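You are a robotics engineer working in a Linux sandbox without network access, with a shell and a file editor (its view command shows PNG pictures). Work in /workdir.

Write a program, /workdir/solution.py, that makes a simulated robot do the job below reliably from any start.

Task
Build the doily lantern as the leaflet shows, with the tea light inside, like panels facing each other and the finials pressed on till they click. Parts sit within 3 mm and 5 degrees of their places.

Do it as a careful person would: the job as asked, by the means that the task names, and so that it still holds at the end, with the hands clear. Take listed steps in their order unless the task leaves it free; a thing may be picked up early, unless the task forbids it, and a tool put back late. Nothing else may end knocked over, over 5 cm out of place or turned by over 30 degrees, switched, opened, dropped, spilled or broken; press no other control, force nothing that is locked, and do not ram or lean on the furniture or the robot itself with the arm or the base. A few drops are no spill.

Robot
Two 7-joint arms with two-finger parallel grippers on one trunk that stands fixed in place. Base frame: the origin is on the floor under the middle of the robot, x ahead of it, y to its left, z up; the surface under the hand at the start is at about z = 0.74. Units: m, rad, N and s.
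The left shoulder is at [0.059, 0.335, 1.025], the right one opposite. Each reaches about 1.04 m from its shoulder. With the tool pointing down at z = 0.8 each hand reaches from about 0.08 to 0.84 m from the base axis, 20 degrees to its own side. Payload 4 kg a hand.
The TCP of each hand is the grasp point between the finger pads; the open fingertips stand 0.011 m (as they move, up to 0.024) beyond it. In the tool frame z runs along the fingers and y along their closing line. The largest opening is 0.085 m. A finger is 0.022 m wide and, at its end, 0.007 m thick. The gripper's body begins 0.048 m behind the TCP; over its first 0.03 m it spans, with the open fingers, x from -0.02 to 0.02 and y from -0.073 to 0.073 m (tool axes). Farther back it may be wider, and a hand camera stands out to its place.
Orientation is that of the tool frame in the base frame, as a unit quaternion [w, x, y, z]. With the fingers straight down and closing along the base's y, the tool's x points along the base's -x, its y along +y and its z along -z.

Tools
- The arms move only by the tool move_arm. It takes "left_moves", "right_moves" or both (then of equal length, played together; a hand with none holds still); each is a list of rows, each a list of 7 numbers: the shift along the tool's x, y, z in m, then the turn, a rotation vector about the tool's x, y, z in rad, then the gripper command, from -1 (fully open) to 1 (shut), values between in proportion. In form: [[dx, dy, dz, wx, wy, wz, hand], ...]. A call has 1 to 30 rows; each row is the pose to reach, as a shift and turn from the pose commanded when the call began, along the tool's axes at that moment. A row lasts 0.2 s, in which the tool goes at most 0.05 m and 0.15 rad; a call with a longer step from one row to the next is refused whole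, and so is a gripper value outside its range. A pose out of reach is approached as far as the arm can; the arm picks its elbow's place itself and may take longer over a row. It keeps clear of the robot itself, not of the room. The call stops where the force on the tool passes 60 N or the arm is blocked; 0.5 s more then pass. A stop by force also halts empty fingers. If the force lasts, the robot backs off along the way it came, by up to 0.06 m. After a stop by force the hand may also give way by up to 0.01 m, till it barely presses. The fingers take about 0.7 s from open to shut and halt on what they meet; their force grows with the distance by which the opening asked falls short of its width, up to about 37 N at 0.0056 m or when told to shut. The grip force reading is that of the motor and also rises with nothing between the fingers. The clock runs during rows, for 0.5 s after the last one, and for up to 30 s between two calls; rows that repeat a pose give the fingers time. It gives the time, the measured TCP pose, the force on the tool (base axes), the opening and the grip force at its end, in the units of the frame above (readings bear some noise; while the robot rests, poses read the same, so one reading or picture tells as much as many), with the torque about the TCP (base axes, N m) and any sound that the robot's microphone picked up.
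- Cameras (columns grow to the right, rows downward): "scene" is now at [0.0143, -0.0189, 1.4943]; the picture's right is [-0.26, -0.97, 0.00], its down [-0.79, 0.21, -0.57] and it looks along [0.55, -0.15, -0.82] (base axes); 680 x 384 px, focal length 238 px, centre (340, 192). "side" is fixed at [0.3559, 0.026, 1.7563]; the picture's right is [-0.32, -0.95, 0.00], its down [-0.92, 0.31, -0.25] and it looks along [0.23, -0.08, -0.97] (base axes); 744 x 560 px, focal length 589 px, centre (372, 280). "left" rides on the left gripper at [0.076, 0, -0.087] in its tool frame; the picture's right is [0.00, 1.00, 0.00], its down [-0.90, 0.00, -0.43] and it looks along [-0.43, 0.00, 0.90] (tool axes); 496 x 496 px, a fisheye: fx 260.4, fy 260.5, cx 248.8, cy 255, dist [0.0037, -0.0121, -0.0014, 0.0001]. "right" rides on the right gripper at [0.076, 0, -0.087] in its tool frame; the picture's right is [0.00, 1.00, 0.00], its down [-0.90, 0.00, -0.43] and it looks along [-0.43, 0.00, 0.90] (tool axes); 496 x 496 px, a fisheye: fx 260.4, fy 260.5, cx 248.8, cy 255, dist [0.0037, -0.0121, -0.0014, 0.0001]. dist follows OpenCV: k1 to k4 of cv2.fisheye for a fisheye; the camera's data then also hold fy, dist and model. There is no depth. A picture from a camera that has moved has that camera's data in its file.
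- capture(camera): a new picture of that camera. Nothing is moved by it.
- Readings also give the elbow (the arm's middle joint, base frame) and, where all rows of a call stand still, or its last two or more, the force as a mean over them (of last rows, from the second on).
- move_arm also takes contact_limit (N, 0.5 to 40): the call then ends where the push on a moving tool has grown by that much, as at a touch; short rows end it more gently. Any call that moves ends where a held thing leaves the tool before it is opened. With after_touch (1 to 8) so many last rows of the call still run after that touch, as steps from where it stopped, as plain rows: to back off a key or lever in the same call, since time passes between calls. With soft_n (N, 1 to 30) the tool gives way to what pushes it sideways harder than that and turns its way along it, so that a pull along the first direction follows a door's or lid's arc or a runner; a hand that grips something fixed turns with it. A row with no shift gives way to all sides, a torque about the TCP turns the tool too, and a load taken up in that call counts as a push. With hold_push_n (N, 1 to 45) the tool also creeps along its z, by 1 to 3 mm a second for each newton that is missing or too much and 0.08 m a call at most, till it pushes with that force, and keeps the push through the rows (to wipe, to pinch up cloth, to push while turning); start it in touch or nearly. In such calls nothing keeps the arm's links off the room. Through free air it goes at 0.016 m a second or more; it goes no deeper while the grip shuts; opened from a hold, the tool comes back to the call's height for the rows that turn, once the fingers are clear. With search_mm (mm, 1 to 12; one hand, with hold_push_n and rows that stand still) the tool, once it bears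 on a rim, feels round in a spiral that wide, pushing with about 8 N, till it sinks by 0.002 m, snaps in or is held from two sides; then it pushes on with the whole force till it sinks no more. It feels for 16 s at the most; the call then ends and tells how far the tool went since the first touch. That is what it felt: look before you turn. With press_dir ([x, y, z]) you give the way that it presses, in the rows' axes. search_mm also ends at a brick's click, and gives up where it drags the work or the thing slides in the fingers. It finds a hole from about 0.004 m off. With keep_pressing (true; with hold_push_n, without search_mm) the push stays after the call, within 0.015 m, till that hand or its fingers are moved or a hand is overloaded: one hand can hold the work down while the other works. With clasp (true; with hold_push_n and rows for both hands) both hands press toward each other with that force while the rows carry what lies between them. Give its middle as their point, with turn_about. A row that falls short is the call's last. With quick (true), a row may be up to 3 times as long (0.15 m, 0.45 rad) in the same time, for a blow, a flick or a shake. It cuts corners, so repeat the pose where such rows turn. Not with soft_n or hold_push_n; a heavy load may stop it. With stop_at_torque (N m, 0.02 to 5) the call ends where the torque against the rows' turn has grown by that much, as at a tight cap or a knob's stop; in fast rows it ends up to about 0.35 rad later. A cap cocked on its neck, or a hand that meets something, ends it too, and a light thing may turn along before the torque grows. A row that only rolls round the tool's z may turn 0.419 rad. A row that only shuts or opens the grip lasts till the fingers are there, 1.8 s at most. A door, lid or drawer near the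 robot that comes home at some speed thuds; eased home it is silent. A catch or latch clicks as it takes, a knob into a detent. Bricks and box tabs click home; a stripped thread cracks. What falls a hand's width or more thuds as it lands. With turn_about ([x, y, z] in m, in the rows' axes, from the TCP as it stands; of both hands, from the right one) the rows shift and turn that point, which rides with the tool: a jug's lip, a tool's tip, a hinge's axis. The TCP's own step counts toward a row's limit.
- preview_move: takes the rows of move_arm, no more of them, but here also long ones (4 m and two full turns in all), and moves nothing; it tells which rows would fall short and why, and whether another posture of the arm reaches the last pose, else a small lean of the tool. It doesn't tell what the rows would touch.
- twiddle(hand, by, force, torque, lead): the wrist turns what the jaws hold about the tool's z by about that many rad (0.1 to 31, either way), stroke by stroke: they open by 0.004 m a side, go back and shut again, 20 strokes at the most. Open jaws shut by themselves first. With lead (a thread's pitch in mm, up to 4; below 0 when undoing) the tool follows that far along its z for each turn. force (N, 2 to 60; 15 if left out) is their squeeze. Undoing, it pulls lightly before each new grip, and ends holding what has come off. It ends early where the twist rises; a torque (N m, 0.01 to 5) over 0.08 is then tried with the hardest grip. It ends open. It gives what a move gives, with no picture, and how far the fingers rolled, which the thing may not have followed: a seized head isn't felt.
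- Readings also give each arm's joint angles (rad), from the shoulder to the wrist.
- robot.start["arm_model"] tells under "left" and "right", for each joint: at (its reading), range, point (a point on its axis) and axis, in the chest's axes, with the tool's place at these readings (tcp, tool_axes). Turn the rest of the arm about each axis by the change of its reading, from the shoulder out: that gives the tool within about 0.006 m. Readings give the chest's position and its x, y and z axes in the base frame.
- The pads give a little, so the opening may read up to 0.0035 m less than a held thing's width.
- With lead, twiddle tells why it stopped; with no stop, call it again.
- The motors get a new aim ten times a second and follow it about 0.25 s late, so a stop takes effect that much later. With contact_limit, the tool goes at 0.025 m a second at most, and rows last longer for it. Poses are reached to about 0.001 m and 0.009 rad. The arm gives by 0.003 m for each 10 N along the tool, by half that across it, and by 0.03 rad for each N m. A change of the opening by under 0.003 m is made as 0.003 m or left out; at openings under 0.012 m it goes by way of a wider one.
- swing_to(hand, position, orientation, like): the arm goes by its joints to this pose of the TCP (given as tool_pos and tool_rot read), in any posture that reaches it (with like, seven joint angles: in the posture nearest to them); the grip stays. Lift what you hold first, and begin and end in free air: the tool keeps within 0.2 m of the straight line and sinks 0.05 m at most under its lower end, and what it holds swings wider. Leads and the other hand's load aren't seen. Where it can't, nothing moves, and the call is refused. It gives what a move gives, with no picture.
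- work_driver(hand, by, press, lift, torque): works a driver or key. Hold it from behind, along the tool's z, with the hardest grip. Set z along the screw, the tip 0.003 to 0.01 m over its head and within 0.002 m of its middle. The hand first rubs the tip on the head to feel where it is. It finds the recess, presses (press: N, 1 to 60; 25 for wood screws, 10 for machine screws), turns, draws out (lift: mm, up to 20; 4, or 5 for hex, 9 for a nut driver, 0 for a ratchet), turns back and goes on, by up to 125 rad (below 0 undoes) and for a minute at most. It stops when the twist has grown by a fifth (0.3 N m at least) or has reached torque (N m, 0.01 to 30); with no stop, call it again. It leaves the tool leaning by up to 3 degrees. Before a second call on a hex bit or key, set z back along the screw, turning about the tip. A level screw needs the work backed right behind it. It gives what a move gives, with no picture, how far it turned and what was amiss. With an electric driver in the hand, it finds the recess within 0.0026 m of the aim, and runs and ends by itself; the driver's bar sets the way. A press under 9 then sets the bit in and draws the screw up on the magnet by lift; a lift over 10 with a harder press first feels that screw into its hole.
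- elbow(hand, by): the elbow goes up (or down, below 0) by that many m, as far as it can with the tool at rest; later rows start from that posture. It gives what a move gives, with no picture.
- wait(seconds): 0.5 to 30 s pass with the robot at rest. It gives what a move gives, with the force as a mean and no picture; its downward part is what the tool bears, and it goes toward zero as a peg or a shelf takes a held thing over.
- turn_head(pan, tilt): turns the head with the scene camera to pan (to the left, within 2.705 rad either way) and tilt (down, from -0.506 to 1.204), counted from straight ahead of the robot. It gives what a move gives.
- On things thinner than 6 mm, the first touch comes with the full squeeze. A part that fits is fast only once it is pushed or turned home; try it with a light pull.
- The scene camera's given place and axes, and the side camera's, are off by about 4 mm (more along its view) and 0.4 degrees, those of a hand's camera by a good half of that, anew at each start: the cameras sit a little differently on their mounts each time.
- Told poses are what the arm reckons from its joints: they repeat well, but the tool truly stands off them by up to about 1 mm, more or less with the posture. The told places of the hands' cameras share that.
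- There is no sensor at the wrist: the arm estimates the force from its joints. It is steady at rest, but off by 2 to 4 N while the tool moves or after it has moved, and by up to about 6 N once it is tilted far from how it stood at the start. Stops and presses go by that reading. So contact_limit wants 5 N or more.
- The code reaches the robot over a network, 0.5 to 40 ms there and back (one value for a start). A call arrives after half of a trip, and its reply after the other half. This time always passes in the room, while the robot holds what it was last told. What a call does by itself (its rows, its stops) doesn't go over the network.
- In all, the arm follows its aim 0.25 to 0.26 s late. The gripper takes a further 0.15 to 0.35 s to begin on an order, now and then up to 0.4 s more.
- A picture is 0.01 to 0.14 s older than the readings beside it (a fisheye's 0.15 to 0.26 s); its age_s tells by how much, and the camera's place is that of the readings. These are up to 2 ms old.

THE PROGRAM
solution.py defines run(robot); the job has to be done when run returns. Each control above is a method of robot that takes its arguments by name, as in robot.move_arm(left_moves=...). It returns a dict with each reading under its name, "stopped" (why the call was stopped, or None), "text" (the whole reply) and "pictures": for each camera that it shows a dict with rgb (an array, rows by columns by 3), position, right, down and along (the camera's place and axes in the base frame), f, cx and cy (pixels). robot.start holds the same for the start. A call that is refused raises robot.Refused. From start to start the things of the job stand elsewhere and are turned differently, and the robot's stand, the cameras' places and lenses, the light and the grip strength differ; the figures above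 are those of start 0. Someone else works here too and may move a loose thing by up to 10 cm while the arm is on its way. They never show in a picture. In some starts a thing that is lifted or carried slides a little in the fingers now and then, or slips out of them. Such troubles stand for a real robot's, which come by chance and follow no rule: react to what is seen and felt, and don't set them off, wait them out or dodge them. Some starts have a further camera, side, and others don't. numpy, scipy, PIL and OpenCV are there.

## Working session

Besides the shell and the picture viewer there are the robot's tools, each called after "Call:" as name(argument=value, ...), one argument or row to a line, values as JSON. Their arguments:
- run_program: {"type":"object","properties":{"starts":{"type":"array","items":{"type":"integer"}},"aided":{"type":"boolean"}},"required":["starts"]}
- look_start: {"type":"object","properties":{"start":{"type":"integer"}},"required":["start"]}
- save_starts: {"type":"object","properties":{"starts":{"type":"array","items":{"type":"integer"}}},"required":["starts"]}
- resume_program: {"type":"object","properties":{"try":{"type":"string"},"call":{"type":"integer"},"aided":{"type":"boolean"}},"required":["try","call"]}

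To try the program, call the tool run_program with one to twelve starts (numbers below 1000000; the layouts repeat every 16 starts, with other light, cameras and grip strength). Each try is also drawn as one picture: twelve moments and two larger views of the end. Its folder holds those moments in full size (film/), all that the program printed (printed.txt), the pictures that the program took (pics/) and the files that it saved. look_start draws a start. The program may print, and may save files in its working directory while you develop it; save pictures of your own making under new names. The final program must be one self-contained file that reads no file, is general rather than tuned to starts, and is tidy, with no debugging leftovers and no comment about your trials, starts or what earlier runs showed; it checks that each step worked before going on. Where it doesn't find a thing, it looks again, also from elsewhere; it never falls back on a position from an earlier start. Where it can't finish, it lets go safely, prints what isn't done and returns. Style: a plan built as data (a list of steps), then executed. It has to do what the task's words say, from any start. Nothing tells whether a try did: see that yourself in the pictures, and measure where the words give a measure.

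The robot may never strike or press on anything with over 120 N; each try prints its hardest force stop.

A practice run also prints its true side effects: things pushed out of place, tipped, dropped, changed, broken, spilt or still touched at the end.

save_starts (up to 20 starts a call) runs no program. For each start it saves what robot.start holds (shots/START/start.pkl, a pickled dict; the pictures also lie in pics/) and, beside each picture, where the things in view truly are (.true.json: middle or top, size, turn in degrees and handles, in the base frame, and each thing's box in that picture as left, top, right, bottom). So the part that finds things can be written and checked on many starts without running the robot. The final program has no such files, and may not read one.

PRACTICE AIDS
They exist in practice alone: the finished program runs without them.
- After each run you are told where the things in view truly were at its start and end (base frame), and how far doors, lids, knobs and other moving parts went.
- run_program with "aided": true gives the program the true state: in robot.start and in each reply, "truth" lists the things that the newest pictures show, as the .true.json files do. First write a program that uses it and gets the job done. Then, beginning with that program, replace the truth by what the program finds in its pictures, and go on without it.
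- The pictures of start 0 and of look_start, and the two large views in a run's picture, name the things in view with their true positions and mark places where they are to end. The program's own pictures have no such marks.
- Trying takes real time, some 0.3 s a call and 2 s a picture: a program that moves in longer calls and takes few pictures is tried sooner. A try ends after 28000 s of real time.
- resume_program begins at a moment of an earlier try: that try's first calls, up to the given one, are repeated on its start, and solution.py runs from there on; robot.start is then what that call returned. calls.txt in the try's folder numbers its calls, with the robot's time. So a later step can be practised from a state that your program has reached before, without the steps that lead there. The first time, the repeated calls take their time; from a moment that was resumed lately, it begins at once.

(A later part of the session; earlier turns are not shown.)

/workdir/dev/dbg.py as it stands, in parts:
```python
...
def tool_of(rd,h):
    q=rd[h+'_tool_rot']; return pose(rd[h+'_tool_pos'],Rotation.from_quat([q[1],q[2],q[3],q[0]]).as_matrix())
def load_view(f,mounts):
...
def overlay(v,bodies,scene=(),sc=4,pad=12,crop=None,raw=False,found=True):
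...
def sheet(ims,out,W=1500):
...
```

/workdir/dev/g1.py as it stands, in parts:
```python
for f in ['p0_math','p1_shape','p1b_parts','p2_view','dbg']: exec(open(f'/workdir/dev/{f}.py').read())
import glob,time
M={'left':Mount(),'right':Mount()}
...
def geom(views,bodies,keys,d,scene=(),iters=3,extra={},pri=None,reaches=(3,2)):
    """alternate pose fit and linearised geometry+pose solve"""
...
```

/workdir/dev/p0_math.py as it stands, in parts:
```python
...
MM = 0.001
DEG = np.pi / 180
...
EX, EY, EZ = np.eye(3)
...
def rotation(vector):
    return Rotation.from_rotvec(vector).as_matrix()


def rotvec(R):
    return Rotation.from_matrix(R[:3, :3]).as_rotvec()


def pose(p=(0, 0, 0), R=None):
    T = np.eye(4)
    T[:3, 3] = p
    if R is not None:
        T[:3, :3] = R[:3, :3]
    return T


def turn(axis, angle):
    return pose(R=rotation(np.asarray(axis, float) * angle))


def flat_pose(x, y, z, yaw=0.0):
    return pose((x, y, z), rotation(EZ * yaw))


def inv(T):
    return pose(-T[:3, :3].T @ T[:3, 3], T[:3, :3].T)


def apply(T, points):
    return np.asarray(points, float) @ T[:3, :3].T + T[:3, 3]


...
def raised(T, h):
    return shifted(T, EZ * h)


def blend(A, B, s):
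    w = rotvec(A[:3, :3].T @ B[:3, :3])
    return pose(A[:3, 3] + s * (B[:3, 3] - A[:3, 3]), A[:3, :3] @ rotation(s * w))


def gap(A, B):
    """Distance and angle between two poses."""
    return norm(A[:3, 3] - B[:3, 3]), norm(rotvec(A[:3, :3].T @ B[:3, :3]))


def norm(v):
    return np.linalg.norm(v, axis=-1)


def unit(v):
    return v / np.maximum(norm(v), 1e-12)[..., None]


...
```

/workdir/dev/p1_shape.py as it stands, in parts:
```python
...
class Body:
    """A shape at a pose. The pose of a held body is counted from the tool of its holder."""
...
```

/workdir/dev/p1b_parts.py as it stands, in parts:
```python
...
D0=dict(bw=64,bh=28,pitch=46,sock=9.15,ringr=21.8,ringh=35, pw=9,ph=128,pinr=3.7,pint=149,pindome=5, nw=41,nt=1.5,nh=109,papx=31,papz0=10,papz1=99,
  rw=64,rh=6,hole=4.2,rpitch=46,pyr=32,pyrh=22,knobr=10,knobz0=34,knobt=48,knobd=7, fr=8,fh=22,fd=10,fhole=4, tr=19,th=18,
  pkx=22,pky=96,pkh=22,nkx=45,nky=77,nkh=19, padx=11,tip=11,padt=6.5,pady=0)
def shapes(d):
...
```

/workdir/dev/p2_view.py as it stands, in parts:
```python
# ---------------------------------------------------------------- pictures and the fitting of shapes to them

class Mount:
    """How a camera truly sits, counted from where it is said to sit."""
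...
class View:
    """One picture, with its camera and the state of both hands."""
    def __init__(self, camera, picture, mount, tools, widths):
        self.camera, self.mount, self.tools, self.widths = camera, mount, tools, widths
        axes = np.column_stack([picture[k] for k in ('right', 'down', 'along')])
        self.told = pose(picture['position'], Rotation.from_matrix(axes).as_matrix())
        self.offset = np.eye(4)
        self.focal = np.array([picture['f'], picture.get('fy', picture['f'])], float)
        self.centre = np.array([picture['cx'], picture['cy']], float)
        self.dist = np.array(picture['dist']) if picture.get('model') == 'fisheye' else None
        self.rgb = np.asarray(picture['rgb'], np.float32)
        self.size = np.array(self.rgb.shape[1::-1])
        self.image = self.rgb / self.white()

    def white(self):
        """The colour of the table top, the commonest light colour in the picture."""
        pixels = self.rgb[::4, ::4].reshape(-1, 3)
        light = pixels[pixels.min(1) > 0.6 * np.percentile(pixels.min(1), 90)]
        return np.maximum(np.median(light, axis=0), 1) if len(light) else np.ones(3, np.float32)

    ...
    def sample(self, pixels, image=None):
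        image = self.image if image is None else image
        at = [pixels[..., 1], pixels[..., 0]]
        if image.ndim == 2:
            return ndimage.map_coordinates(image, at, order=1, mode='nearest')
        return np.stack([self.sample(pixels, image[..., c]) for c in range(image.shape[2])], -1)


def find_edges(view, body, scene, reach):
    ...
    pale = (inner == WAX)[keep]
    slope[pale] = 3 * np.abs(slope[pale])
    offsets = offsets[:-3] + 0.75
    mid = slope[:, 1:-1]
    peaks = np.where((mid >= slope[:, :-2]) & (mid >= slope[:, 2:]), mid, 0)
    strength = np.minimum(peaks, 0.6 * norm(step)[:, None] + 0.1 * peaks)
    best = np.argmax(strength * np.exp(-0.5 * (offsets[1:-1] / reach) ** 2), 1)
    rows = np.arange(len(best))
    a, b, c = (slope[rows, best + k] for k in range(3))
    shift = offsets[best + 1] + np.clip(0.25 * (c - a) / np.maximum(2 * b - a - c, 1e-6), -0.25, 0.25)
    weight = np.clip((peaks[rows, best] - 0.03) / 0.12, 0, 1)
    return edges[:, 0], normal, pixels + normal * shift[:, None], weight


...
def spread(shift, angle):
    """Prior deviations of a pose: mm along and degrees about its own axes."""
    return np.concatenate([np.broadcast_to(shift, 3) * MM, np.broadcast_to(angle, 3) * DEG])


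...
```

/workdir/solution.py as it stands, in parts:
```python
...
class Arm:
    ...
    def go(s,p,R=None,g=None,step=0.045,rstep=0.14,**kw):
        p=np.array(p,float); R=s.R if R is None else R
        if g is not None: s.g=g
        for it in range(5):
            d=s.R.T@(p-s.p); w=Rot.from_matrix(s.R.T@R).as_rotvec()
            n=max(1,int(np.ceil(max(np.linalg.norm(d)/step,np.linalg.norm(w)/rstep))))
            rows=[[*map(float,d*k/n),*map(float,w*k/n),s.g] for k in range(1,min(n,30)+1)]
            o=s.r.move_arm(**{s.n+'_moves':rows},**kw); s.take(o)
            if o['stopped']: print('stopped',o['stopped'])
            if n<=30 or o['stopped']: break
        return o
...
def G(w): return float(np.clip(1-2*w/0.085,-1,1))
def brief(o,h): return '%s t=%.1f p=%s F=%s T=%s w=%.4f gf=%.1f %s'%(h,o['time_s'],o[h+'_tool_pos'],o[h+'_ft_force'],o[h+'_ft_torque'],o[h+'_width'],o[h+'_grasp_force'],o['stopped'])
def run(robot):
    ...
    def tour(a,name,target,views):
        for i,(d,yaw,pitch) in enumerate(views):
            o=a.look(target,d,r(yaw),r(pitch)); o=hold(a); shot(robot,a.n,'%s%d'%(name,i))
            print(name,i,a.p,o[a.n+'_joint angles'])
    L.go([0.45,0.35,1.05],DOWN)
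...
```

View /tmp/m.png

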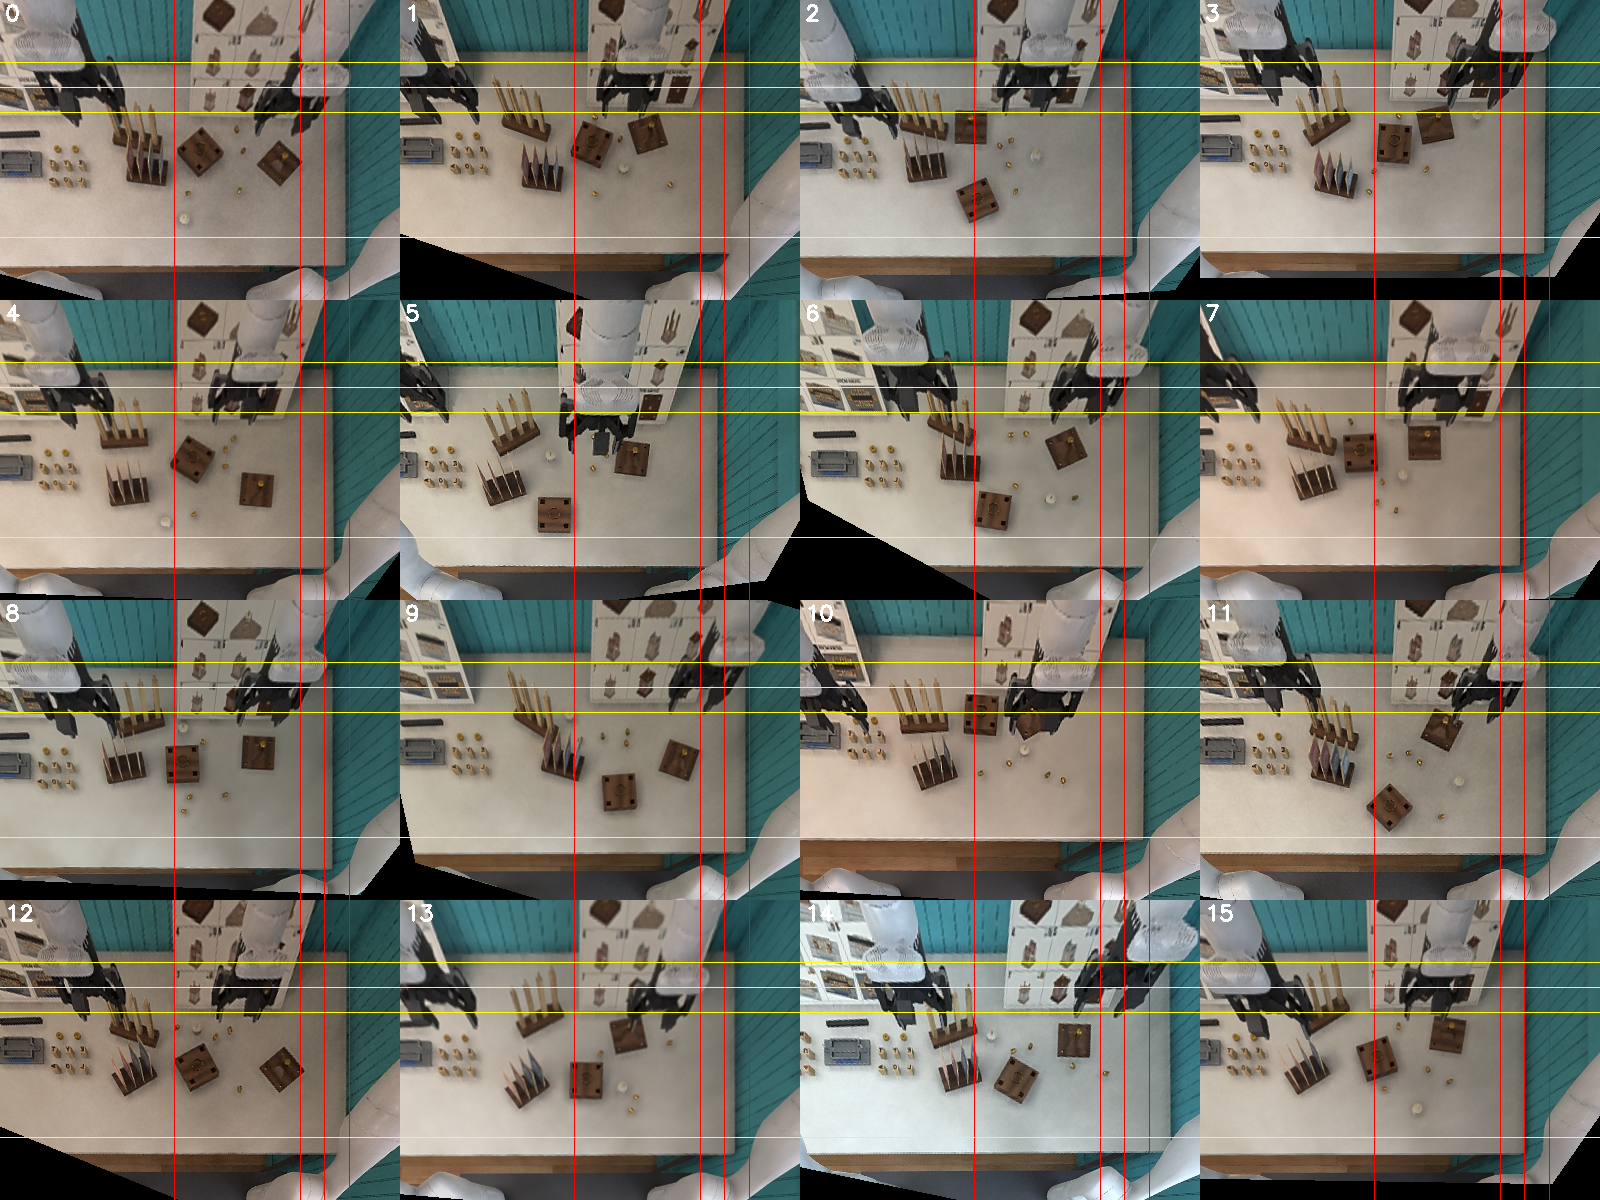

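```bash
cd /workdir
cat > dev/p3_arm.py <<'EOF'
# ---------------------------------------------------------------- the arms

DOWN = pose(R=np.diag([-1., 1., -1.]))
LENS = pose((0.0758, 0, -0.0874), rotation(EY * -25.5 * DEG) @ rotation(EZ * 90 * DEG))
OPEN = 0.085


def tool_axes(azimuth, tilt):
    """The tool pointing down and then tilted toward the azimuth; its camera is on the side behind."""
    return turn(EZ, azimuth) @ turn(EY, -tilt) @ DOWN


def tip_length(width):
    """How far the fingertips stand beyond the TCP at an opening."""
    return 0.0240 - 0.0130 * (max(width - 0.010, 0) / 0.075) ** 2.3


def rotations(axis, angles):
    return Rotation.from_rotvec(np.outer(angles, axis)).as_matrix()


def zyz(R):
    return np.column_stack([np.arctan2(R[:, 1, 2], R[:, 0, 2]), np.arccos(np.clip(R[:, 2, 2], -1, 1)),
                            np.arctan2(R[:, 2, 1], -R[:, 2, 0])])


class Kinematics:
    """Forward and inverse kinematics of one arm, good enough to choose among its postures."""

    SWIVELS = np.arange(-60, 61, 7.5) * DEG

    def __init__(self, model, chest):
        self.rest, self.range = np.array(model['at']), np.array(model['range'])
        self.points = apply(chest, model['point'])
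        self.axes = unit(np.array(model['axis']) @ chest[:3, :3].T)
        self.tool = chest @ pose(model['tcp'], Rotation.from_matrix(np.array(model['tool_axes']).T).as_matrix())
        joints, axes, tool = [a[0] for a in self.forward(np.zeros((1, 7)))]
        self.signs = np.sign([axes[i, 1 if i % 2 else 2] for i in range(7)])
        self.upright = tool[:3, :3]
        self.shoulder = np.r_[joints[0, :2], joints[1, 2]]
        self.upper, self.fore, self.wrist = np.diff(np.r_[joints[1::2, 2], tool[2, 3]])

    def forward(self, q):
        """Joint points, joint axes and tool poses for rows of joint angles."""
        T = np.tile(np.eye(4), (len(q), 1, 1))
        joints, axes = [], []
        for point, axis, angles in zip(self.points, self.axes, (q - self.rest).T):
            joints.append(T[:, :3, :3] @ point + T[:, :3, 3])
            axes.append(T[:, :3, :3] @ axis)
            step = np.tile(np.eye(4), (len(q), 1, 1))
            step[:, :3, :3] = rotations(axis, angles)
            step[:, :3, 3] = point - step[:, :3, :3] @ point
            T = T @ step
        return np.stack(joints, 1), np.stack(axes, 1), T @ self.tool

    def inverse(self, T):
        """For each swivel of the elbow: joint angles, elbow, wrist and the least room left to a limit."""
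        wrist = T[:3, 3] - self.wrist * T[:3, 2]
        span, along = norm(wrist - self.shoulder), unit(wrist - self.shoulder)
        bend = np.arccos(np.clip((span ** 2 - self.upper ** 2 - self.fore ** 2) / (2 * self.upper * self.fore),
                                 -1, 0.9999))
        rise = np.arctan2(self.fore * np.sin(bend), self.upper + self.fore * np.cos(bend))
        up = unit(EZ - along[2] * along)
        out = np.outer(np.cos(self.SWIVELS), up) + np.outer(np.sin(self.SWIVELS), np.cross(up, along))
        z, y = np.cos(rise) * along + np.sin(rise) * out, np.cross(out, along)
        upper = np.stack([np.cross(y, z), y, z], -1)
        hand = np.swapaxes(upper @ rotation(EY * bend), 1, 2) @ T[:3, :3] @ self.upright.T
        q = np.column_stack([zyz(upper), np.full(len(z), bend), zyz(hand)]) * self.signs
        room = np.minimum(q - self.range[:, 0], self.range[:, 1] - q)
        room[:, 3] = np.minimum(room[:, 3], bend - 0.35)
        room = np.minimum(room.min(1), np.abs(q[:, [1, 5]]).min(1) - 0.05)
        return q, self.shoulder + self.upper * z, wrist, room


class Hand:
    """One arm's readings and its basic moves."""

    def __init__(self, rig, name, model, chest):
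        self.rig, self.name = rig, name
        self.kinematics = Kinematics(model, chest)
        self.mount, self.grip = Mount(), -1.0

    def read(self, reply):
        w, x, y, z = reply[self.name + '_tool_rot']
        self.T = pose(reply[self.name + '_tool_pos'], Rotation.from_quat([x, y, z, w]).as_matrix())
        self.q = np.array(reply[self.name + '_joint angles'])
        self.force = np.array(reply[self.name + '_ft_force'])
        self.width = reply[self.name + '_width']

    def rows(self, rows, **options):
        return self.rig.call('move_arm', **{self.name + '_moves': rows}, **options)

    def move(self, *poses, step=0.04, **options):
        """Goes straight through the poses; returns the last reply."""
        path, last = [], self.T
        for T in poses:
            distance, angle = gap(last, T)
            n = max(1, int(np.ceil(max(distance / step, angle / min(0.13, 4 * step)))))
            path += [blend(last, T, (k + 1) / n) for k in range(n)]
            last = T
        while True:
            steps = [inv(self.T) @ T for T in path[:30]]
            reply = self.rows([[*map(float, D[:3, 3]), *map(float, rotvec(D)), self.grip] for D in steps], **options)
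            path = path[30:]
            if reply['stopped'] or not path:
                return reply

    def stay(self, n=1, **options):
        return self.rows([[0.0] * 6 + [self.grip]] * n, **options)

    def open_to(self, width):
        self.grip = float(np.clip(1 - 2 * width / OPEN, -1, 1))
        return self.stay()

    def swing(self, T, q):
        x, y, z, w = map(float, Rotation.from_matrix(T[:3, :3]).as_quat())
        return self.rig.call('swing_to', hand=self.name, position=[float(v) for v in T[:3, 3]],
                             orientation=[w, x, y, z], like=[float(v) for v in q])


class Rig:
    """The robot: both hands and the cameras."""

    def __init__(self, robot):
        self.robot, start = robot, robot.start
        chest = pose(start['chest position'], np.array(start['chest axes']).T)
        self.hands = {n: Hand(self, n, start['arm_model'][n], chest) for n in ('left', 'right')}
        self.take(start)

    def take(self, reply):
        for hand in self.hands.values():
            hand.read(reply)

    def call(self, control, **arguments):
        reply = getattr(self.robot, control)(**arguments)
        self.take(reply)
        return reply

    def look(self, *cameras):
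        """One view from each camera; a hand's pose in them is taken from its own camera, if that looks."""
        tools = {n: h.T for n, h in self.hands.items()}
        widths = {n: h.width for n, h in self.hands.items()}
        views = []
        for camera in cameras:
            picture = self.robot.capture(camera=camera)['pictures'][camera]
            views.append(View(camera, picture, self.hands[camera].mount if camera in tools else Mount(),
                              tools, widths))
            if camera in tools:
                tools[camera] = views[-1].told @ inv(LENS)
        return views


EOF
cat > dev/trace.py <<'EOF'
import pickle, time as _time
_n=[0]
def _wrap_rig():
    call,look=Rig.call,Rig.look
    def c(self,control,**a):
        try: r=call(self,control,**a)
        except Exception as e:
            _n[0]+=0; open('trace.txt','a').write('REFUSED %s %s\n'%(control,str(e)[:400])); raise
        _n[0]+=1
        h=a.get('hand') or ('left' if 'left_moves' in a else 'right')
        rows=a.get(h+'_moves'); opt={k:v for k,v in a.items() if 'moves' not in k and k not in('hand','position','orientation','like')}
        std=('time_s','left_','right_','chest','head pan','left joints','right joints','stops so far')
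        extra=[l for l in r['text'].split('\n') if not l.startswith(std)]
        s='#%d t=%.0f %s %s %s %s -> p=%s F=%s w=%.1f g=%s %s'%(_n[0],r['time_s'],h[0].upper(),control[:5],('n%d d=%s'%(len(rows),(np.array(rows[-1][:3])*1000).round(1).tolist())) if rows else '',opt or '',
            (np.array(r[h+'_tool_pos'])*1000).round(1).tolist(),r[h+'_ft_force'],r[h+'_width']*1000,r[h+'_grasp_force'],' | '.join(extra))
        open('trace.txt','a').write(s+'\n'); self.last=r
        if VERBOSE[0]: print(s)
        return r
    def l(self,*cams):
        told={n:h.T.copy() for n,h in self.hands.items()}
        vs=look(self,*cams)
        for v in vs:
            _n[0]+=1; v.id=_n[0]
            d=dict(v.__dict__); d['rgb']=d['rgb'].astype(np.uint8); d['mount']=v.mount.T.copy(); d['readT']=told
            for k in list(d):
                if k in('image','linear','classes'): del d[k]
            pickle.dump(d,open('v%03d_%s.pkl'%(_n[0],v.camera),'wb')); open('trace.txt','a').write('#%d look %s\n'%(_n[0],v.camera))
        return vs
    Rig.call,Rig.look=c,l
VERBOSE=[False]
_wrap_rig()
def show(T): return '%s mm rot %s'%((T[:3,3]*1000).round(2),(rotvec(T)/DEG).round(2))
np.set_printoptions(precision=3,suppress=True,linewidth=200)
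EOF
python3 - <<'EOF'
s=open('/workdir/dev/p2_view.py').read()
s=s.replace("""    a, b, c = (slope[rows, best + k] for k in range(3))
    shift = offsets[best + 1] + np.clip(0.25 * (c - a) / np.maximum(2 * b - a - c, 1e-6), -0.25, 0.25)
""","""    light = view.sample(grid, view.linear).mean(2)
    rise = light[:, 3:] - light[:, :-3]
    around = np.clip(best[:, None] + np.arange(-1, 4), 0, len(offsets) - 1)
    rise = np.einsum('nsc,nc->ns', rise[rows[:, None], around], unit(rise[rows, best + 1]))
    top = np.argmax(rise[:, 1:-1], 1)
    a, b, c = (rise[rows, top + k] for k in range(3))
    shift = offsets[around[rows, top + 1]] + np.clip(0.25 * (c - a) / np.maximum(2 * b - a - c, 1e-6), -0.3, 0.3)
""")
s=s.replace("""        self.image = self.rgb / self.white()
""","""        self.image = self.rgb / self.white()
        self.linear = self.image ** 2.2
""")
open('/workdir/dev/p2_view.py','w').write(s)
s=open('/workdir/dev/p1b_parts.py').read()
import re
s=re.sub(r"D0=dict\(.*?pady=0\)","""D0=dict(bw=64,bh=28,pitch=46,sock=9.4,ringr=21.8,ringh=35.4, pw=9,ph=130,pinr=4,pint=149.3,pindome=4, nw=41,nt=1.6,nh=109,papx=30.5,papz0=10,papz1=98,
  rw=64,rh=7,hole=4.6,rpitch=46,pyr=30,pyrh=26,knobr=10.2,knobz0=43,knobt=48,knobd=4.7, fr=7.9,fh=22,fd=11,fhole=4.2, tr=19,th=17,
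  pkx=27.5,pky=93,pkh=20,nkx=45,nky=77,nkh=18.5, padx=11,tip=11,padt=6.5,pady=0)""",s,flags=re.S)
open('/workdir/dev/p1b_parts.py','w').write(s)
open('/workdir/dev/dbg.py','a').write('''
def lv(f,mounts=None):
    d=pickle.load(open(f,'rb')); v=View.__new__(View); v.__dict__.update(d); v.rgb=v.rgb.astype(np.float32)
    if mounts is None: v.mount=Mount(); v.mount.T=d['mount']
    else: v.mount=mounts.setdefault(v.camera,Mount())
    v.image=v.rgb/v.white(); v.linear=v.image**2.2; return v
def lvs(run,mounts=None,lo=0,hi=9999):
    import glob,re
    fs=sorted(glob.glob(f'/workdir/runs/{run}*/v*.pkl'),key=lambda f:int(re.search(r'/v(\\d+)_',f)[1]))
    return [lv(f,mounts) for f in fs if lo<=int(re.search(r'/v(\\d+)_',f)[1])<=hi]
''')
EOF
cat > dev/e3.py <<'EOF'
S=shapes(D0)
def swing(h,T,sw=None):
    q,el,wr,room=h.kinematics.inverse(T); side=1 if h.name=='left' else -1
    cost=np.abs(h.kinematics.SWIVELS-0.2*side)+10*np.clip(0.35-room,0,1)+0.1*np.abs(q-h.q).max(1)+100*(el[:,1]<-0.52)
    k=np.argmin(cost) if sw is None else sw; t=_time.time()
    r=h.swing(T,q[k]); print('swing',h.name,'like',q[k],'got',h.q,'room %.2f'%room[k],'elbow',el[k],r[h.name+'_elbow'],'err',gap(h.T,T),r['time_s'])
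def cam_at(target,dist,az,pitch):
    R=tool_axes(az*DEG,(64.5-pitch)*DEG); C=R@LENS
    return pose(np.array(target)-C[:3,2]*dist,C)@inv(LENS)
def run(robot):
    rig=Rig(robot); L,R=rig.hands['left'],rig.hands['right']
    for h in(L,R):
        k=h.kinematics; print(k.signs,k.shoulder,k.upper,k.fore,k.wrist,k.upright.round(2).tolist(),LENS[:3,:3].round(3).tolist())
    B=[.626,-.103,.768]
    swing(L,pose((.4,.35,1.05),DOWN))
    for az,pi in((0,60),(60,55),(130,60),(-60,65)):
        swing(R,cam_at(B,.27,az,pi)); rig.look('right')
    swing(R,cam_at(B,.27,20,50))
    R.move(cam_at(B,.2,20,50)); rig.look('right'); T0=R.T.copy()
    rng=np.random.default_rng(0)
    VERBOSE[0]=False
    # approach from above with known aims
    aim=np.zeros(3)
    def rel(ds):
        nonlocal aim
        rows=[[*map(float,T0[:3,:3].T@(np.array(d)*MM-aim)),0,0,0,-1] for d in ds]; R.rows(rows); aim=np.array(ds[-1])*MM
        return (R.T[:3,3]-T0[:3,3])*1000
    for x,y in((0,0),(0,0),(.3,0),(.6,0),(.6,.3),(.6,.6),(0,0)):
        rel([(x,y,10)]); a=rel([(x,y,5),(x,y,0)]); print('down',x,y,a); rig.look('right')
    for x,y in((.3,0),(.6,0),(.9,0),(1.2,0),(1.2,.3),(1.2,.6),(1.2,.9),(1.2,1.2),(0,0)):
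        a=rel([(x,y,0)]); b=rel([(x,y,0)]*5); print('step',x,y,a,b); rig.look('right')
    swing(R,pose((.4,-.35,1.05),DOWN)) if R.move(raised(R.T,.08)) else 0
    for az,pi in((0,60),(-60,55),(-130,60),(30,60)):
        swing(L,cam_at(B,.30,az,pi)); rig.look('left')
    swing(L,pose((.4,.35,1.05),DOWN))
EOF
cat > dev/mk.sh <<'EOF'
#!/bin/bash
cd /workdir/dev; cat p0_math.py p1_shape.py p1b_parts.py p2_view.py p3_arm.py trace.py "$@" > ../solution.py
EOF
chmod +x dev/mk.sh; dev/mk.sh e3.py
```

```text
(no output)
```

Call:
run_program(
  starts=[0],
)

```text
start 0: the program crashed; ended at 96 s after 67 calls; force stops 0; side effects: none; picture: runs/004_start0/film.png
truly, at the start (base frame, m): lantern base middle [0.626, -0.103, 0.757], turned 41.0 degrees; lantern post middle [0.692, 0.212, 0.819], turned 79.0 degrees; lantern post middle [0.682, 0.165, 0.819], turned 79.0 degrees; lantern post middle [0.673, 0.117, 0.819], turned -11.0 degrees; lantern post middle [0.663, 0.07, 0.819], turned -101.0 degrees; tea light middle [0.368, -0.041, 0.758], turned 164.0 degrees; doily panel middle [0.564, 0.157, 0.799], turned -7.0 degrees; doily panel middle [0.555, 0.082, 0.799], turned -7.0 degrees; doily panel middle [0.56, 0.119, 0.799], turned -7.0 degrees; doily panel middle [0.55, 0.044, 0.799], turned -7.0 degrees; lantern roof middle [0.591, -0.419, 0.764], turned -133.0 degrees; brass finial middle [0.64, -0.275, 0.748], turned -36.0 degrees; brass finial middle [0.48, -0.257, 0.748], turned 160.0 degrees; brass finial middle [0.472, -0.056, 0.748], turned -75.0 degrees; brass finial middle [0.724, -0.247, 0.748], turned 25.0 degrees; panel rack middle [0.558, 0.103, 0.749], turned -97.0 degrees
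truly, at the end (base frame, m): lantern base middle [0.626, -0.103, 0.757], turned 41.0 degrees; lantern post middle [0.692, 0.212, 0.819], turned 79.0 degrees; lantern post middle [0.682, 0.165, 0.819], turned 79.0 degrees; lantern post middle [0.673, 0.117, 0.819], turned -11.0 degrees; lantern post middle [0.663, 0.07, 0.819], turned -101.0 degrees; tea light middle [0.368, -0.041, 0.758], turned 164.0 degrees; doily panel middle [0.564, 0.157, 0.799], turned -7.0 degrees; doily panel middle [0.555, 0.082, 0.799], turned -7.0 degrees; doily panel middle [0.56, 0.119, 0.799], turned -7.0 degrees; doily panel middle [0.55, 0.044, 0.799], turned -7.0 degrees; lantern roof middle [0.591, -0.419, 0.764], turned -133.0 degrees; brass finial middle [0.64, -0.275, 0.748], turned -36.0 degrees; brass finial middle [0.48, -0.257, 0.748], turned 160.0 degrees; brass finial middle [0.472, -0.056, 0.748], turned -75.0 degrees; brass finial middle [0.724, -0.247, 0.748], turned 25.0 degrees; panel rack middle [0.558, 0.103, 0.749], turned -97.0 degrees
3]
step 0.6 0 [ 0.   0.7 -0.3] [ 0.   0.6 -0.3]
step 0.9 0 [1.2 0.3 0.1] [1.2 0.3 0.1]
step 1.2 0 [1.2 0.3 0.1] [1.2 0.3 0.1]
step 1.2 0.3 [1.2 0.3 0.1] [1.2 0.3 0.1]
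step 1.2 0.6 [1.2 0.3 0.1] [1.2 0.3 0.1]
step 1.2 0.9 [1.4 1.4 0. ] [1.4 1.4 0. ]
step 1.2 1.2 [1.3 1.4 0. ] [1.3 1.3 0. ]
step 0 0 [0.2 0.4 0.1] [0.2 0.5 0.1]
swing right like [-1.195  0.45  -1.624  1.753  0.454  1.43   2.639] got [-1.14   0.485 -1.573  1.728  0.489  1.428  2.635] room 0.40 elbow [ 0.127 -0.5    1.404] [0.1289, -0.508, 1.3999] err (np.float64(0.0005000000000000227), np.float64(0.005999982000097202)) 75.5
swing left like [ 0.635  0.912 -0.313  0.773  0.307  1.433  2.282] got [ 0.63   0.923 -0.33   0.763  0.325  1.433  2.278] room 0.42 elbow [0.328 0.133 1.282] [0.333, 0.1381, 1.2808] err (np.float64(0.0004269514586653075), np.float64(0.002498825569662949)) 80.6
swing left like [ 0.566  0.756  0.     1.091 -0.084  1.149 -2.632] got [ 0.59   0.757  0.051  1.086 -0.12   1.159 -2.606] room 0.42 elbow [0.304 0.175 1.331] [0.304, 0.1739, 1.33] err (np.float64(0.00019628420847057383), np.float64(0.007295598204746933)) 95.5
Traceback (most recent call last):
  File "solution.py", line 611, in run
    swing(L,cam_at(B,.30,az,pi)); rig.look('left')
    ~~~~~^^^^^^^^^^^^^^^^^^^^^^^
  File "solution.py", line 583, in swing
    r=h.swing(T,q[k]); print('swing',h.name,'like',q[k],'got',h.q,'room %.2f'%room[k],'elbow',el[k],r[h.name+'_elbow'],'err',gap(h.T,T),r['time_s'])
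  File "solution.py", line 509, in swing
    return self.rig.call('swing_to', hand=self.name, position=[float(v) for v in T[:3, 3]],
           ~~~~~~~~~~~~~^^^^^^^^^^^^^^^^^^^^^^^^^^^^^^^^^^^^^^^^^^^^^^^^^^^^^^^^^^^^^^^^^^^
  File "solution.py", line 550, in c
    try: r=call(self,control,**a)
           ~~~~^^^^^^^^^^^^^^^^^^
  File "solution.py", line 527, in call
    reply = getattr(self.robot, control)(**arguments)
Refused: it found no way there; nothing moved
```

```bash
cd /workdir; cat runs/004*/printed.txt | cut -c1-260 | head -24;  grep swing runs/004*/trace.txt | head -3
```

```text
[-1.  1.  1.  1.  1.  1.  1.] [0.06  0.33  1.025] 0.42081726044806356 0.3143080923055608 0.3094999358755486 [[-1.0, 0.0, -0.0], [-0.0, -1.0, -0.0], [-0.0, -0.0, 1.0]] [[0.0, -0.903, -0.431], [1.0, 0.0, 0.0], [0.0, -0.431, 0.903]]
[ 1.  1. -1.  1. -1.  1. -1.] [ 0.06  -0.33   1.025] 0.4207471034842456 0.31431912045299737 0.309504337331475 [[-1.0, 0.0, -0.0], [-0.0, -1.0, 0.0], [-0.0, 0.0, 1.0]] [[0.0, -0.903, -0.431], [1.0, 0.0, 0.0], [0.0, -0.431, 0.903]]
swing left like [-1.194  0.45  -1.623  1.753  0.454  1.429  2.638] got [-1.131  0.489 -1.566  1.724  0.487  1.433  2.637] room 0.40 elbow [0.127 0.5   1.404] [0.131, 0.508, 1.399] err (np.float64(0.0008062257748299865), np.float64(0.008246164523181523)) 2.9
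swing right like [ 0.212  0.674 -0.398  1.356  0.319  1.101  2.483] got [ 0.211  0.689 -0.401  1.342  0.325  1.105  2.482] room 0.57 elbow [ 0.317 -0.275  1.354] [0.321, -0.2799, 1.351] err (np.float64(0.0006885450707888865), np.float64(0.004924304383879353)) 
swing right like [ 0.119  0.628 -0.21   1.435  0.01   0.969 -2.381] got [ 0.143  0.628 -0.168  1.435 -0.019  0.963 -2.356] room 0.58 elbow [ 0.306 -0.301  1.365] [0.3051, -0.3001, 1.366] err (np.float64(0.0004757022796712474), np.float64(0.004009396282383445))
swing right like [ 0.15   0.911 -0.317  0.86   0.177  1.424 -1.252] got [ 0.141  0.929 -0.342  0.843  0.197  1.431 -1.257] room 0.51 elbow [ 0.389 -0.28   1.283] [0.3931, -0.2881, 1.279] err (np.float64(0.0006428844236559146), np.float64(0.00408128562316749)) 
swing right like [ 0.291  0.821 -0.341  1.037  0.246  1.321  1.504] got [ 0.279  0.836 -0.37   1.023  0.272  1.328  1.489] room 0.69 elbow [ 0.355 -0.242  1.312] [0.3598, -0.2501, 1.309] err (np.float64(0.000327710148568056), np.float64(0.003950902230783191)) 
swing right like [-0.065  0.584 -0.699  1.707  0.583  0.786  2.609] got [-0.073  0.614 -0.721  1.684  0.614  0.799  2.592] room 0.45 elbow [ 0.292 -0.345  1.376] [0.298, -0.3541, 1.371] err (np.float64(0.00032941386736830107), np.float64(0.0026103575587255144)
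down 0 0 [0.  0.1 0.1]
down 0 0 [-0.5 -0.3 -0.4]
down 0.3 0 [ 0.1  0.1 -0.5]
down 0.6 0 [-0.2  0.5 -0.3]
down 0.6 0.3 [0.5 1.1 0. ]
down 0.6 0.6 [ 0.5  0.6 -0.1]
down 0 0 [-0.1  0.8 -0.8]
step 0.3 0 [ 0.   0.6 -0.3] [ 0.   0.6 -0.3]
step 0.6 0 [ 0.   0.7 -0.3] [ 0.   0.6 -0.3]
step 0.9 0 [1.2 0.3 0.1] [1.2 0.3 0.1]
step 1.2 0 [1.2 0.3 0.1] [1.2 0.3 0.1]
step 1.2 0.3 [1.2 0.3 0.1] [1.2 0.3 0.1]
step 1.2 0.6 [1.2 0.3 0.1] [1.2 0.3 0.1]
step 1.2 0.9 [1.4 1.4 0. ] [1.4 1.4 0. ]
step 1.2 1.2 [1.3 1.4 0. ] [1.3 1.3 0. ]
step 0 0 [0.2 0.4 0.1] [0.2 0.5 0.1]
#1 t=3 L swing   -> p=[399.6, 350.0, 1049.3] F=[-0.3, -1.4, -0.6] w=85.1 g=0.0 
#2 t=6 R swing   -> p=[573.2, -102.9, 920.0] F=[-0.5, -1.2, -1.8] w=85.1 g=0.1 
#4 t=20 R swing   -> p=[592.7, -159.9, 915.6] F=[-1.5, 2.4, -1.2] w=85.1 g=0.0 
```

```bash
cd /workdir; sed -i "s/for f in \['p0_math','p1_shape','p1b_parts','p2_view','dbg'\]/for f in ['p0_math','p1_shape','p1b_parts','p2_view','p3_arm','dbg']/" dev/g1.py; cat > /tmp/a.py <<'EOF'
exec(open('/workdir/dev/g1.py').read())
d=dict(D0); S=shapes(d); M={}
V=lvs('004',M); b=Body('base',S['base'],flat_pose(.626,-.103,.74,41*DEG))
R=[v for v in V if v.camera=='right']; Lv=[v for v in V if v.camera=='left']
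fit(R[:5],{b:spread((5,5,1),(.2,.2,3)),M['right']:spread(3,.3)},[],reaches=(10,6,4,2.5,2))
fit(R[:5],{b:spread((5,5,1),(.2,.2,3)),M['right']:spread(3,.3),**{v:spread(.3,.05) for v in R[:5]}},[],reaches=(2,2))
print(show(b.T),show(M['right'].T))
for v in R:
    fit([v],{v:spread(1,.1)},[],anchors=[b],reaches=(3,2))
    true=v.T@inv(M['right'].T)@inv(LENS)
    print('true-camtold',((true[:3,3]-v.tools['right'][:3,3])*1000).round(2),'true-read',((true[:3,3]-v.readT['right'][:3,3])*1000).round(2),'rot cam',(rotvec(true@inv(v.tools['right']))/DEG).round(2),'rot read',(rotvec(true@inv(v.readT['right']))/DEG).round(2))
p=Body('pads',S['pads'],np.eye(4),'right')
geom(R[:5],[p],['padx','tip','padt','pady'],d,iters=6,pri={'pads':spread((.001,3,.001),.001)},reaches=(8,5,3)); print(show(p.T))
sheet([overlay(R[0],[p],sc=4,pad=8)],'/tmp/m.png')
EOF
python3 /tmp/a.py | sed 's/np.float64//g'
```

```text
[ 627.3  -103.5   741.82] mm rot [ 0.12 -0.32 40.91] [2.65 0.08 2.21] mm rot [-0.45  0.27  0.04]
true-camtold [0.7  0.03 0.7 ] true-read [ 1.05 -0.36  0.34] rot cam [ 0.   -0.07 -0.02] rot read [ 0.01 -0.21  0.02]
true-camtold [-0.13  0.27  0.25] true-read [ 0.44 -0.17 -0.15] rot cam [0.   0.   0.03] rot read [-0.01 -0.04  0.  ]
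true-camtold [-0.08  0.08  0.42] true-read [-0.01 -0.52  0.06] rot cam [ 0.01 -0.03  0.02] rot read [ 0.03 -0.11  0.07]
true-camtold [-0.02  0.2   0.57] true-read [ 0.45 -0.34  0.09] rot cam [0.02 0.01 0.01] rot read [ 0.1   0.03 -0.03]
true-camtold [-0.27 -0.36 -1.63] true-read [-0.12 -0.86 -1.99] rot cam [-0.13  0.21 -0.04] rot read [-0.17  0.1  -0.01]
true-camtold [ 0.62 -0.09  0.2 ] true-read [ 1.01 -0.67  0.04] rot cam [-0.07  0.04 -0.02] rot read [-0.01 -0.07  0.02]
true-camtold [ 0.75 -0.15  0.44] true-read [ 1.2  -0.33  0.13] rot cam [-0.07  0.03 -0.03] rot read [-0.03  0.06  0.03]
true-camtold [ 0.58 -0.09  0.34] true-read [ 1.02 -0.61  0.28] rot cam [-0.06  0.03 -0.04] rot read [-0.09 -0.03 -0.04]
true-camtold [ 0.51 -0.01 -0.1 ] true-read [ 1.05 -0.52 -0.33] rot cam [-0.07  0.06 -0.03] rot read [-0.11 -0.02 -0.02]
true-camtold [0.38 0.13 0.08] true-read [ 1.11 -0.49 -0.16] rot cam [-0.06  0.04 -0.03] rot read [-0.09 -0.03 -0.03]
true-camtold [0.44 0.39 0.66] true-read [ 1.09 -0.13  0.32] rot cam [-0.05  0.02 -0.01] rot read [0.02 0.08 0.01]
true-camtold [ 0.9  -0.    0.45] true-read [ 1.11 -0.52  0.57] rot cam [-0.06  0.02 -0.02] rot read [-0.09 -0.02 -0.03]
true-camtold [ 0.89 -0.03  0.4 ] true-read [ 1.15 -0.45  0.48] rot cam [-0.07  0.02 -0.02] rot read [-0.01  0.06 -0.01]
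true-camtold [ 0.91 -0.03  0.41] true-read [ 1.16 -0.45  0.49] rot cam [-0.07  0.02 -0.02] rot read [-0.    0.06 -0.01]
true-camtold [0.64 0.08 0.36] true-read [ 0.92 -0.43  0.09] rot cam [-0.07  0.03 -0.01] rot read [0.01 0.05 0.  ]
true-camtold [0.66 0.1  0.32] true-read [ 0.95 -0.41  0.05] rot cam [-0.07  0.03 -0.02] rot read [ 0.01  0.05 -0.01]
true-camtold [0.62 0.08 0.34] true-read [ 0.91 -0.43  0.07] rot cam [-0.07  0.03 -0.01] rot read [0.01 0.05 0.  ]
true-camtold [0.64 0.06 0.33] true-read [ 0.92 -0.44  0.05] rot cam [-0.07  0.03 -0.02] rot read [ 0.01  0.05 -0.  ]
true-camtold [ 0.63 -0.01  0.45] true-read [ 1.01 -0.53  0.17] rot cam [-0.06  0.03 -0.02] rot read [-0.    0.05 -0.01]
true-camtold [ 0.59 -0.01  0.46] true-read [ 1.07 -0.44  0.17] rot cam [-0.07  0.03 -0.02] rot read [-0.01  0.05 -0.01]
true-camtold [ 0.76 -0.08  0.62] true-read [ 0.94 -0.31  0.03] rot cam [-0.07  0.02 -0.02] rot read [-0.01  0.05 -0.01]
{'padx': '10.62±0.05', 'tip': '10.16±0.06', 'padt': '7.05±0.08', 'pady': '0.22±0.02'} med|miss| 0.542 [('pads', (0.62), 501)]
[ 0.   -0.23 -0.  ] mm rot [ 0. -0. -0.]
```

View /tmp/m.png

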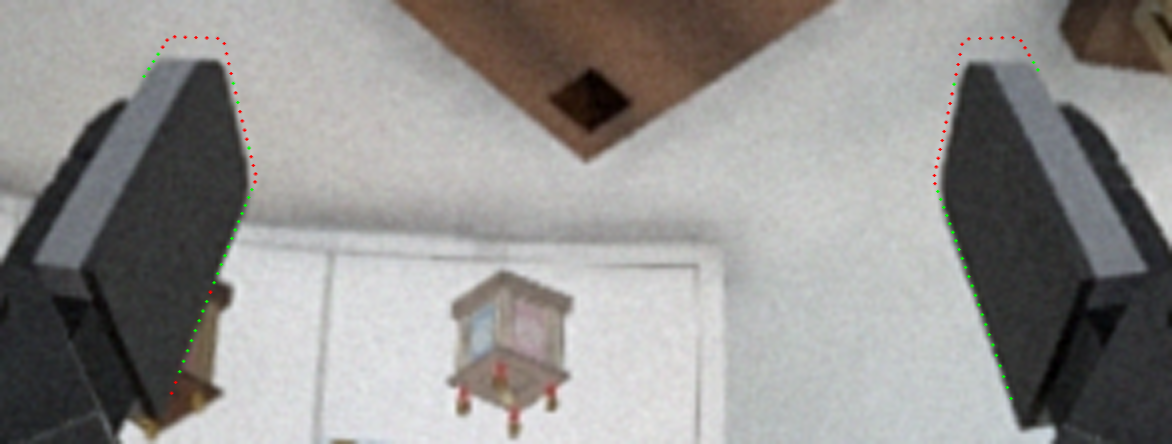

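```bash
cd /workdir; cat > /tmp/a.py <<'EOF'
exec(open('/workdir/dev/g1.py').read())
d=dict(D0); d.update(padt=7,tip=8); S=shapes(d)
V=[]
for i in range(16):
    st=pickle.load(open(f'shots/{i}/start.pkl','rb'))
    for h in('left','right'):
        v=View(h,st['pictures'][h],Mount(),{},{h:.085}); v.tools['h']=v.told@inv(LENS); v.widths={'h':.085}; V.append(v)
p=Body('pads',S['pads'],np.eye(4),'h')
for v in V:
    best=None
    for dx in(-4,0,4):
      for dy in(-3,0,3):
        v.offset=pose((dx*MM,dy*MM,0)); q=fit([v],{v:spread(3,.01)},[],anchors=[p],reaches=(8,4,2))[p]
        if best is None or q[0]>best[0][0]: best=(q,v.offset.copy())
    v.offset=best[1]
O=np.array([v.offset[:3,3]*1000 for v in V]); print(O.mean(0),O.std(0)); 
geom(V,[p],['padx','padt','pady'],d,iters=4,pri={'pads':spread(.001,.001)},extra={v:spread(3,.01) for v in V})
O=np.array([v.offset[:3,3]*1000 for v in V]); print(O.mean(0),O.std(0),'in tool',LENS[:3,:3]@O.mean(0)); print(O[:2])
sheet([overlay(v,[p],sc=2,pad=8) for v in V[:6]],'/tmp/m.png',1300)
EOF
python3 /tmp/a.py | sed 's/np.float64//g'
```

```text
[ 0.6169 -0.091   0.9744] [1.7344 1.4793 1.945 ]
{'padx': '10.51±0.03', 'padt': '7.15±0.04', 'pady': '-0.25±0.06'} med|miss| 0.105 [('pads', (0.88), 2025)]
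[0.6201 0.2606 0.3968] [1.7292 1.6074 2.7542] in tool [-0.4061  0.6201  0.246 ]
[[ 0.7184  1.4929 -2.234 ]
 [ 3.4676  1.9341  1.8826]]
```

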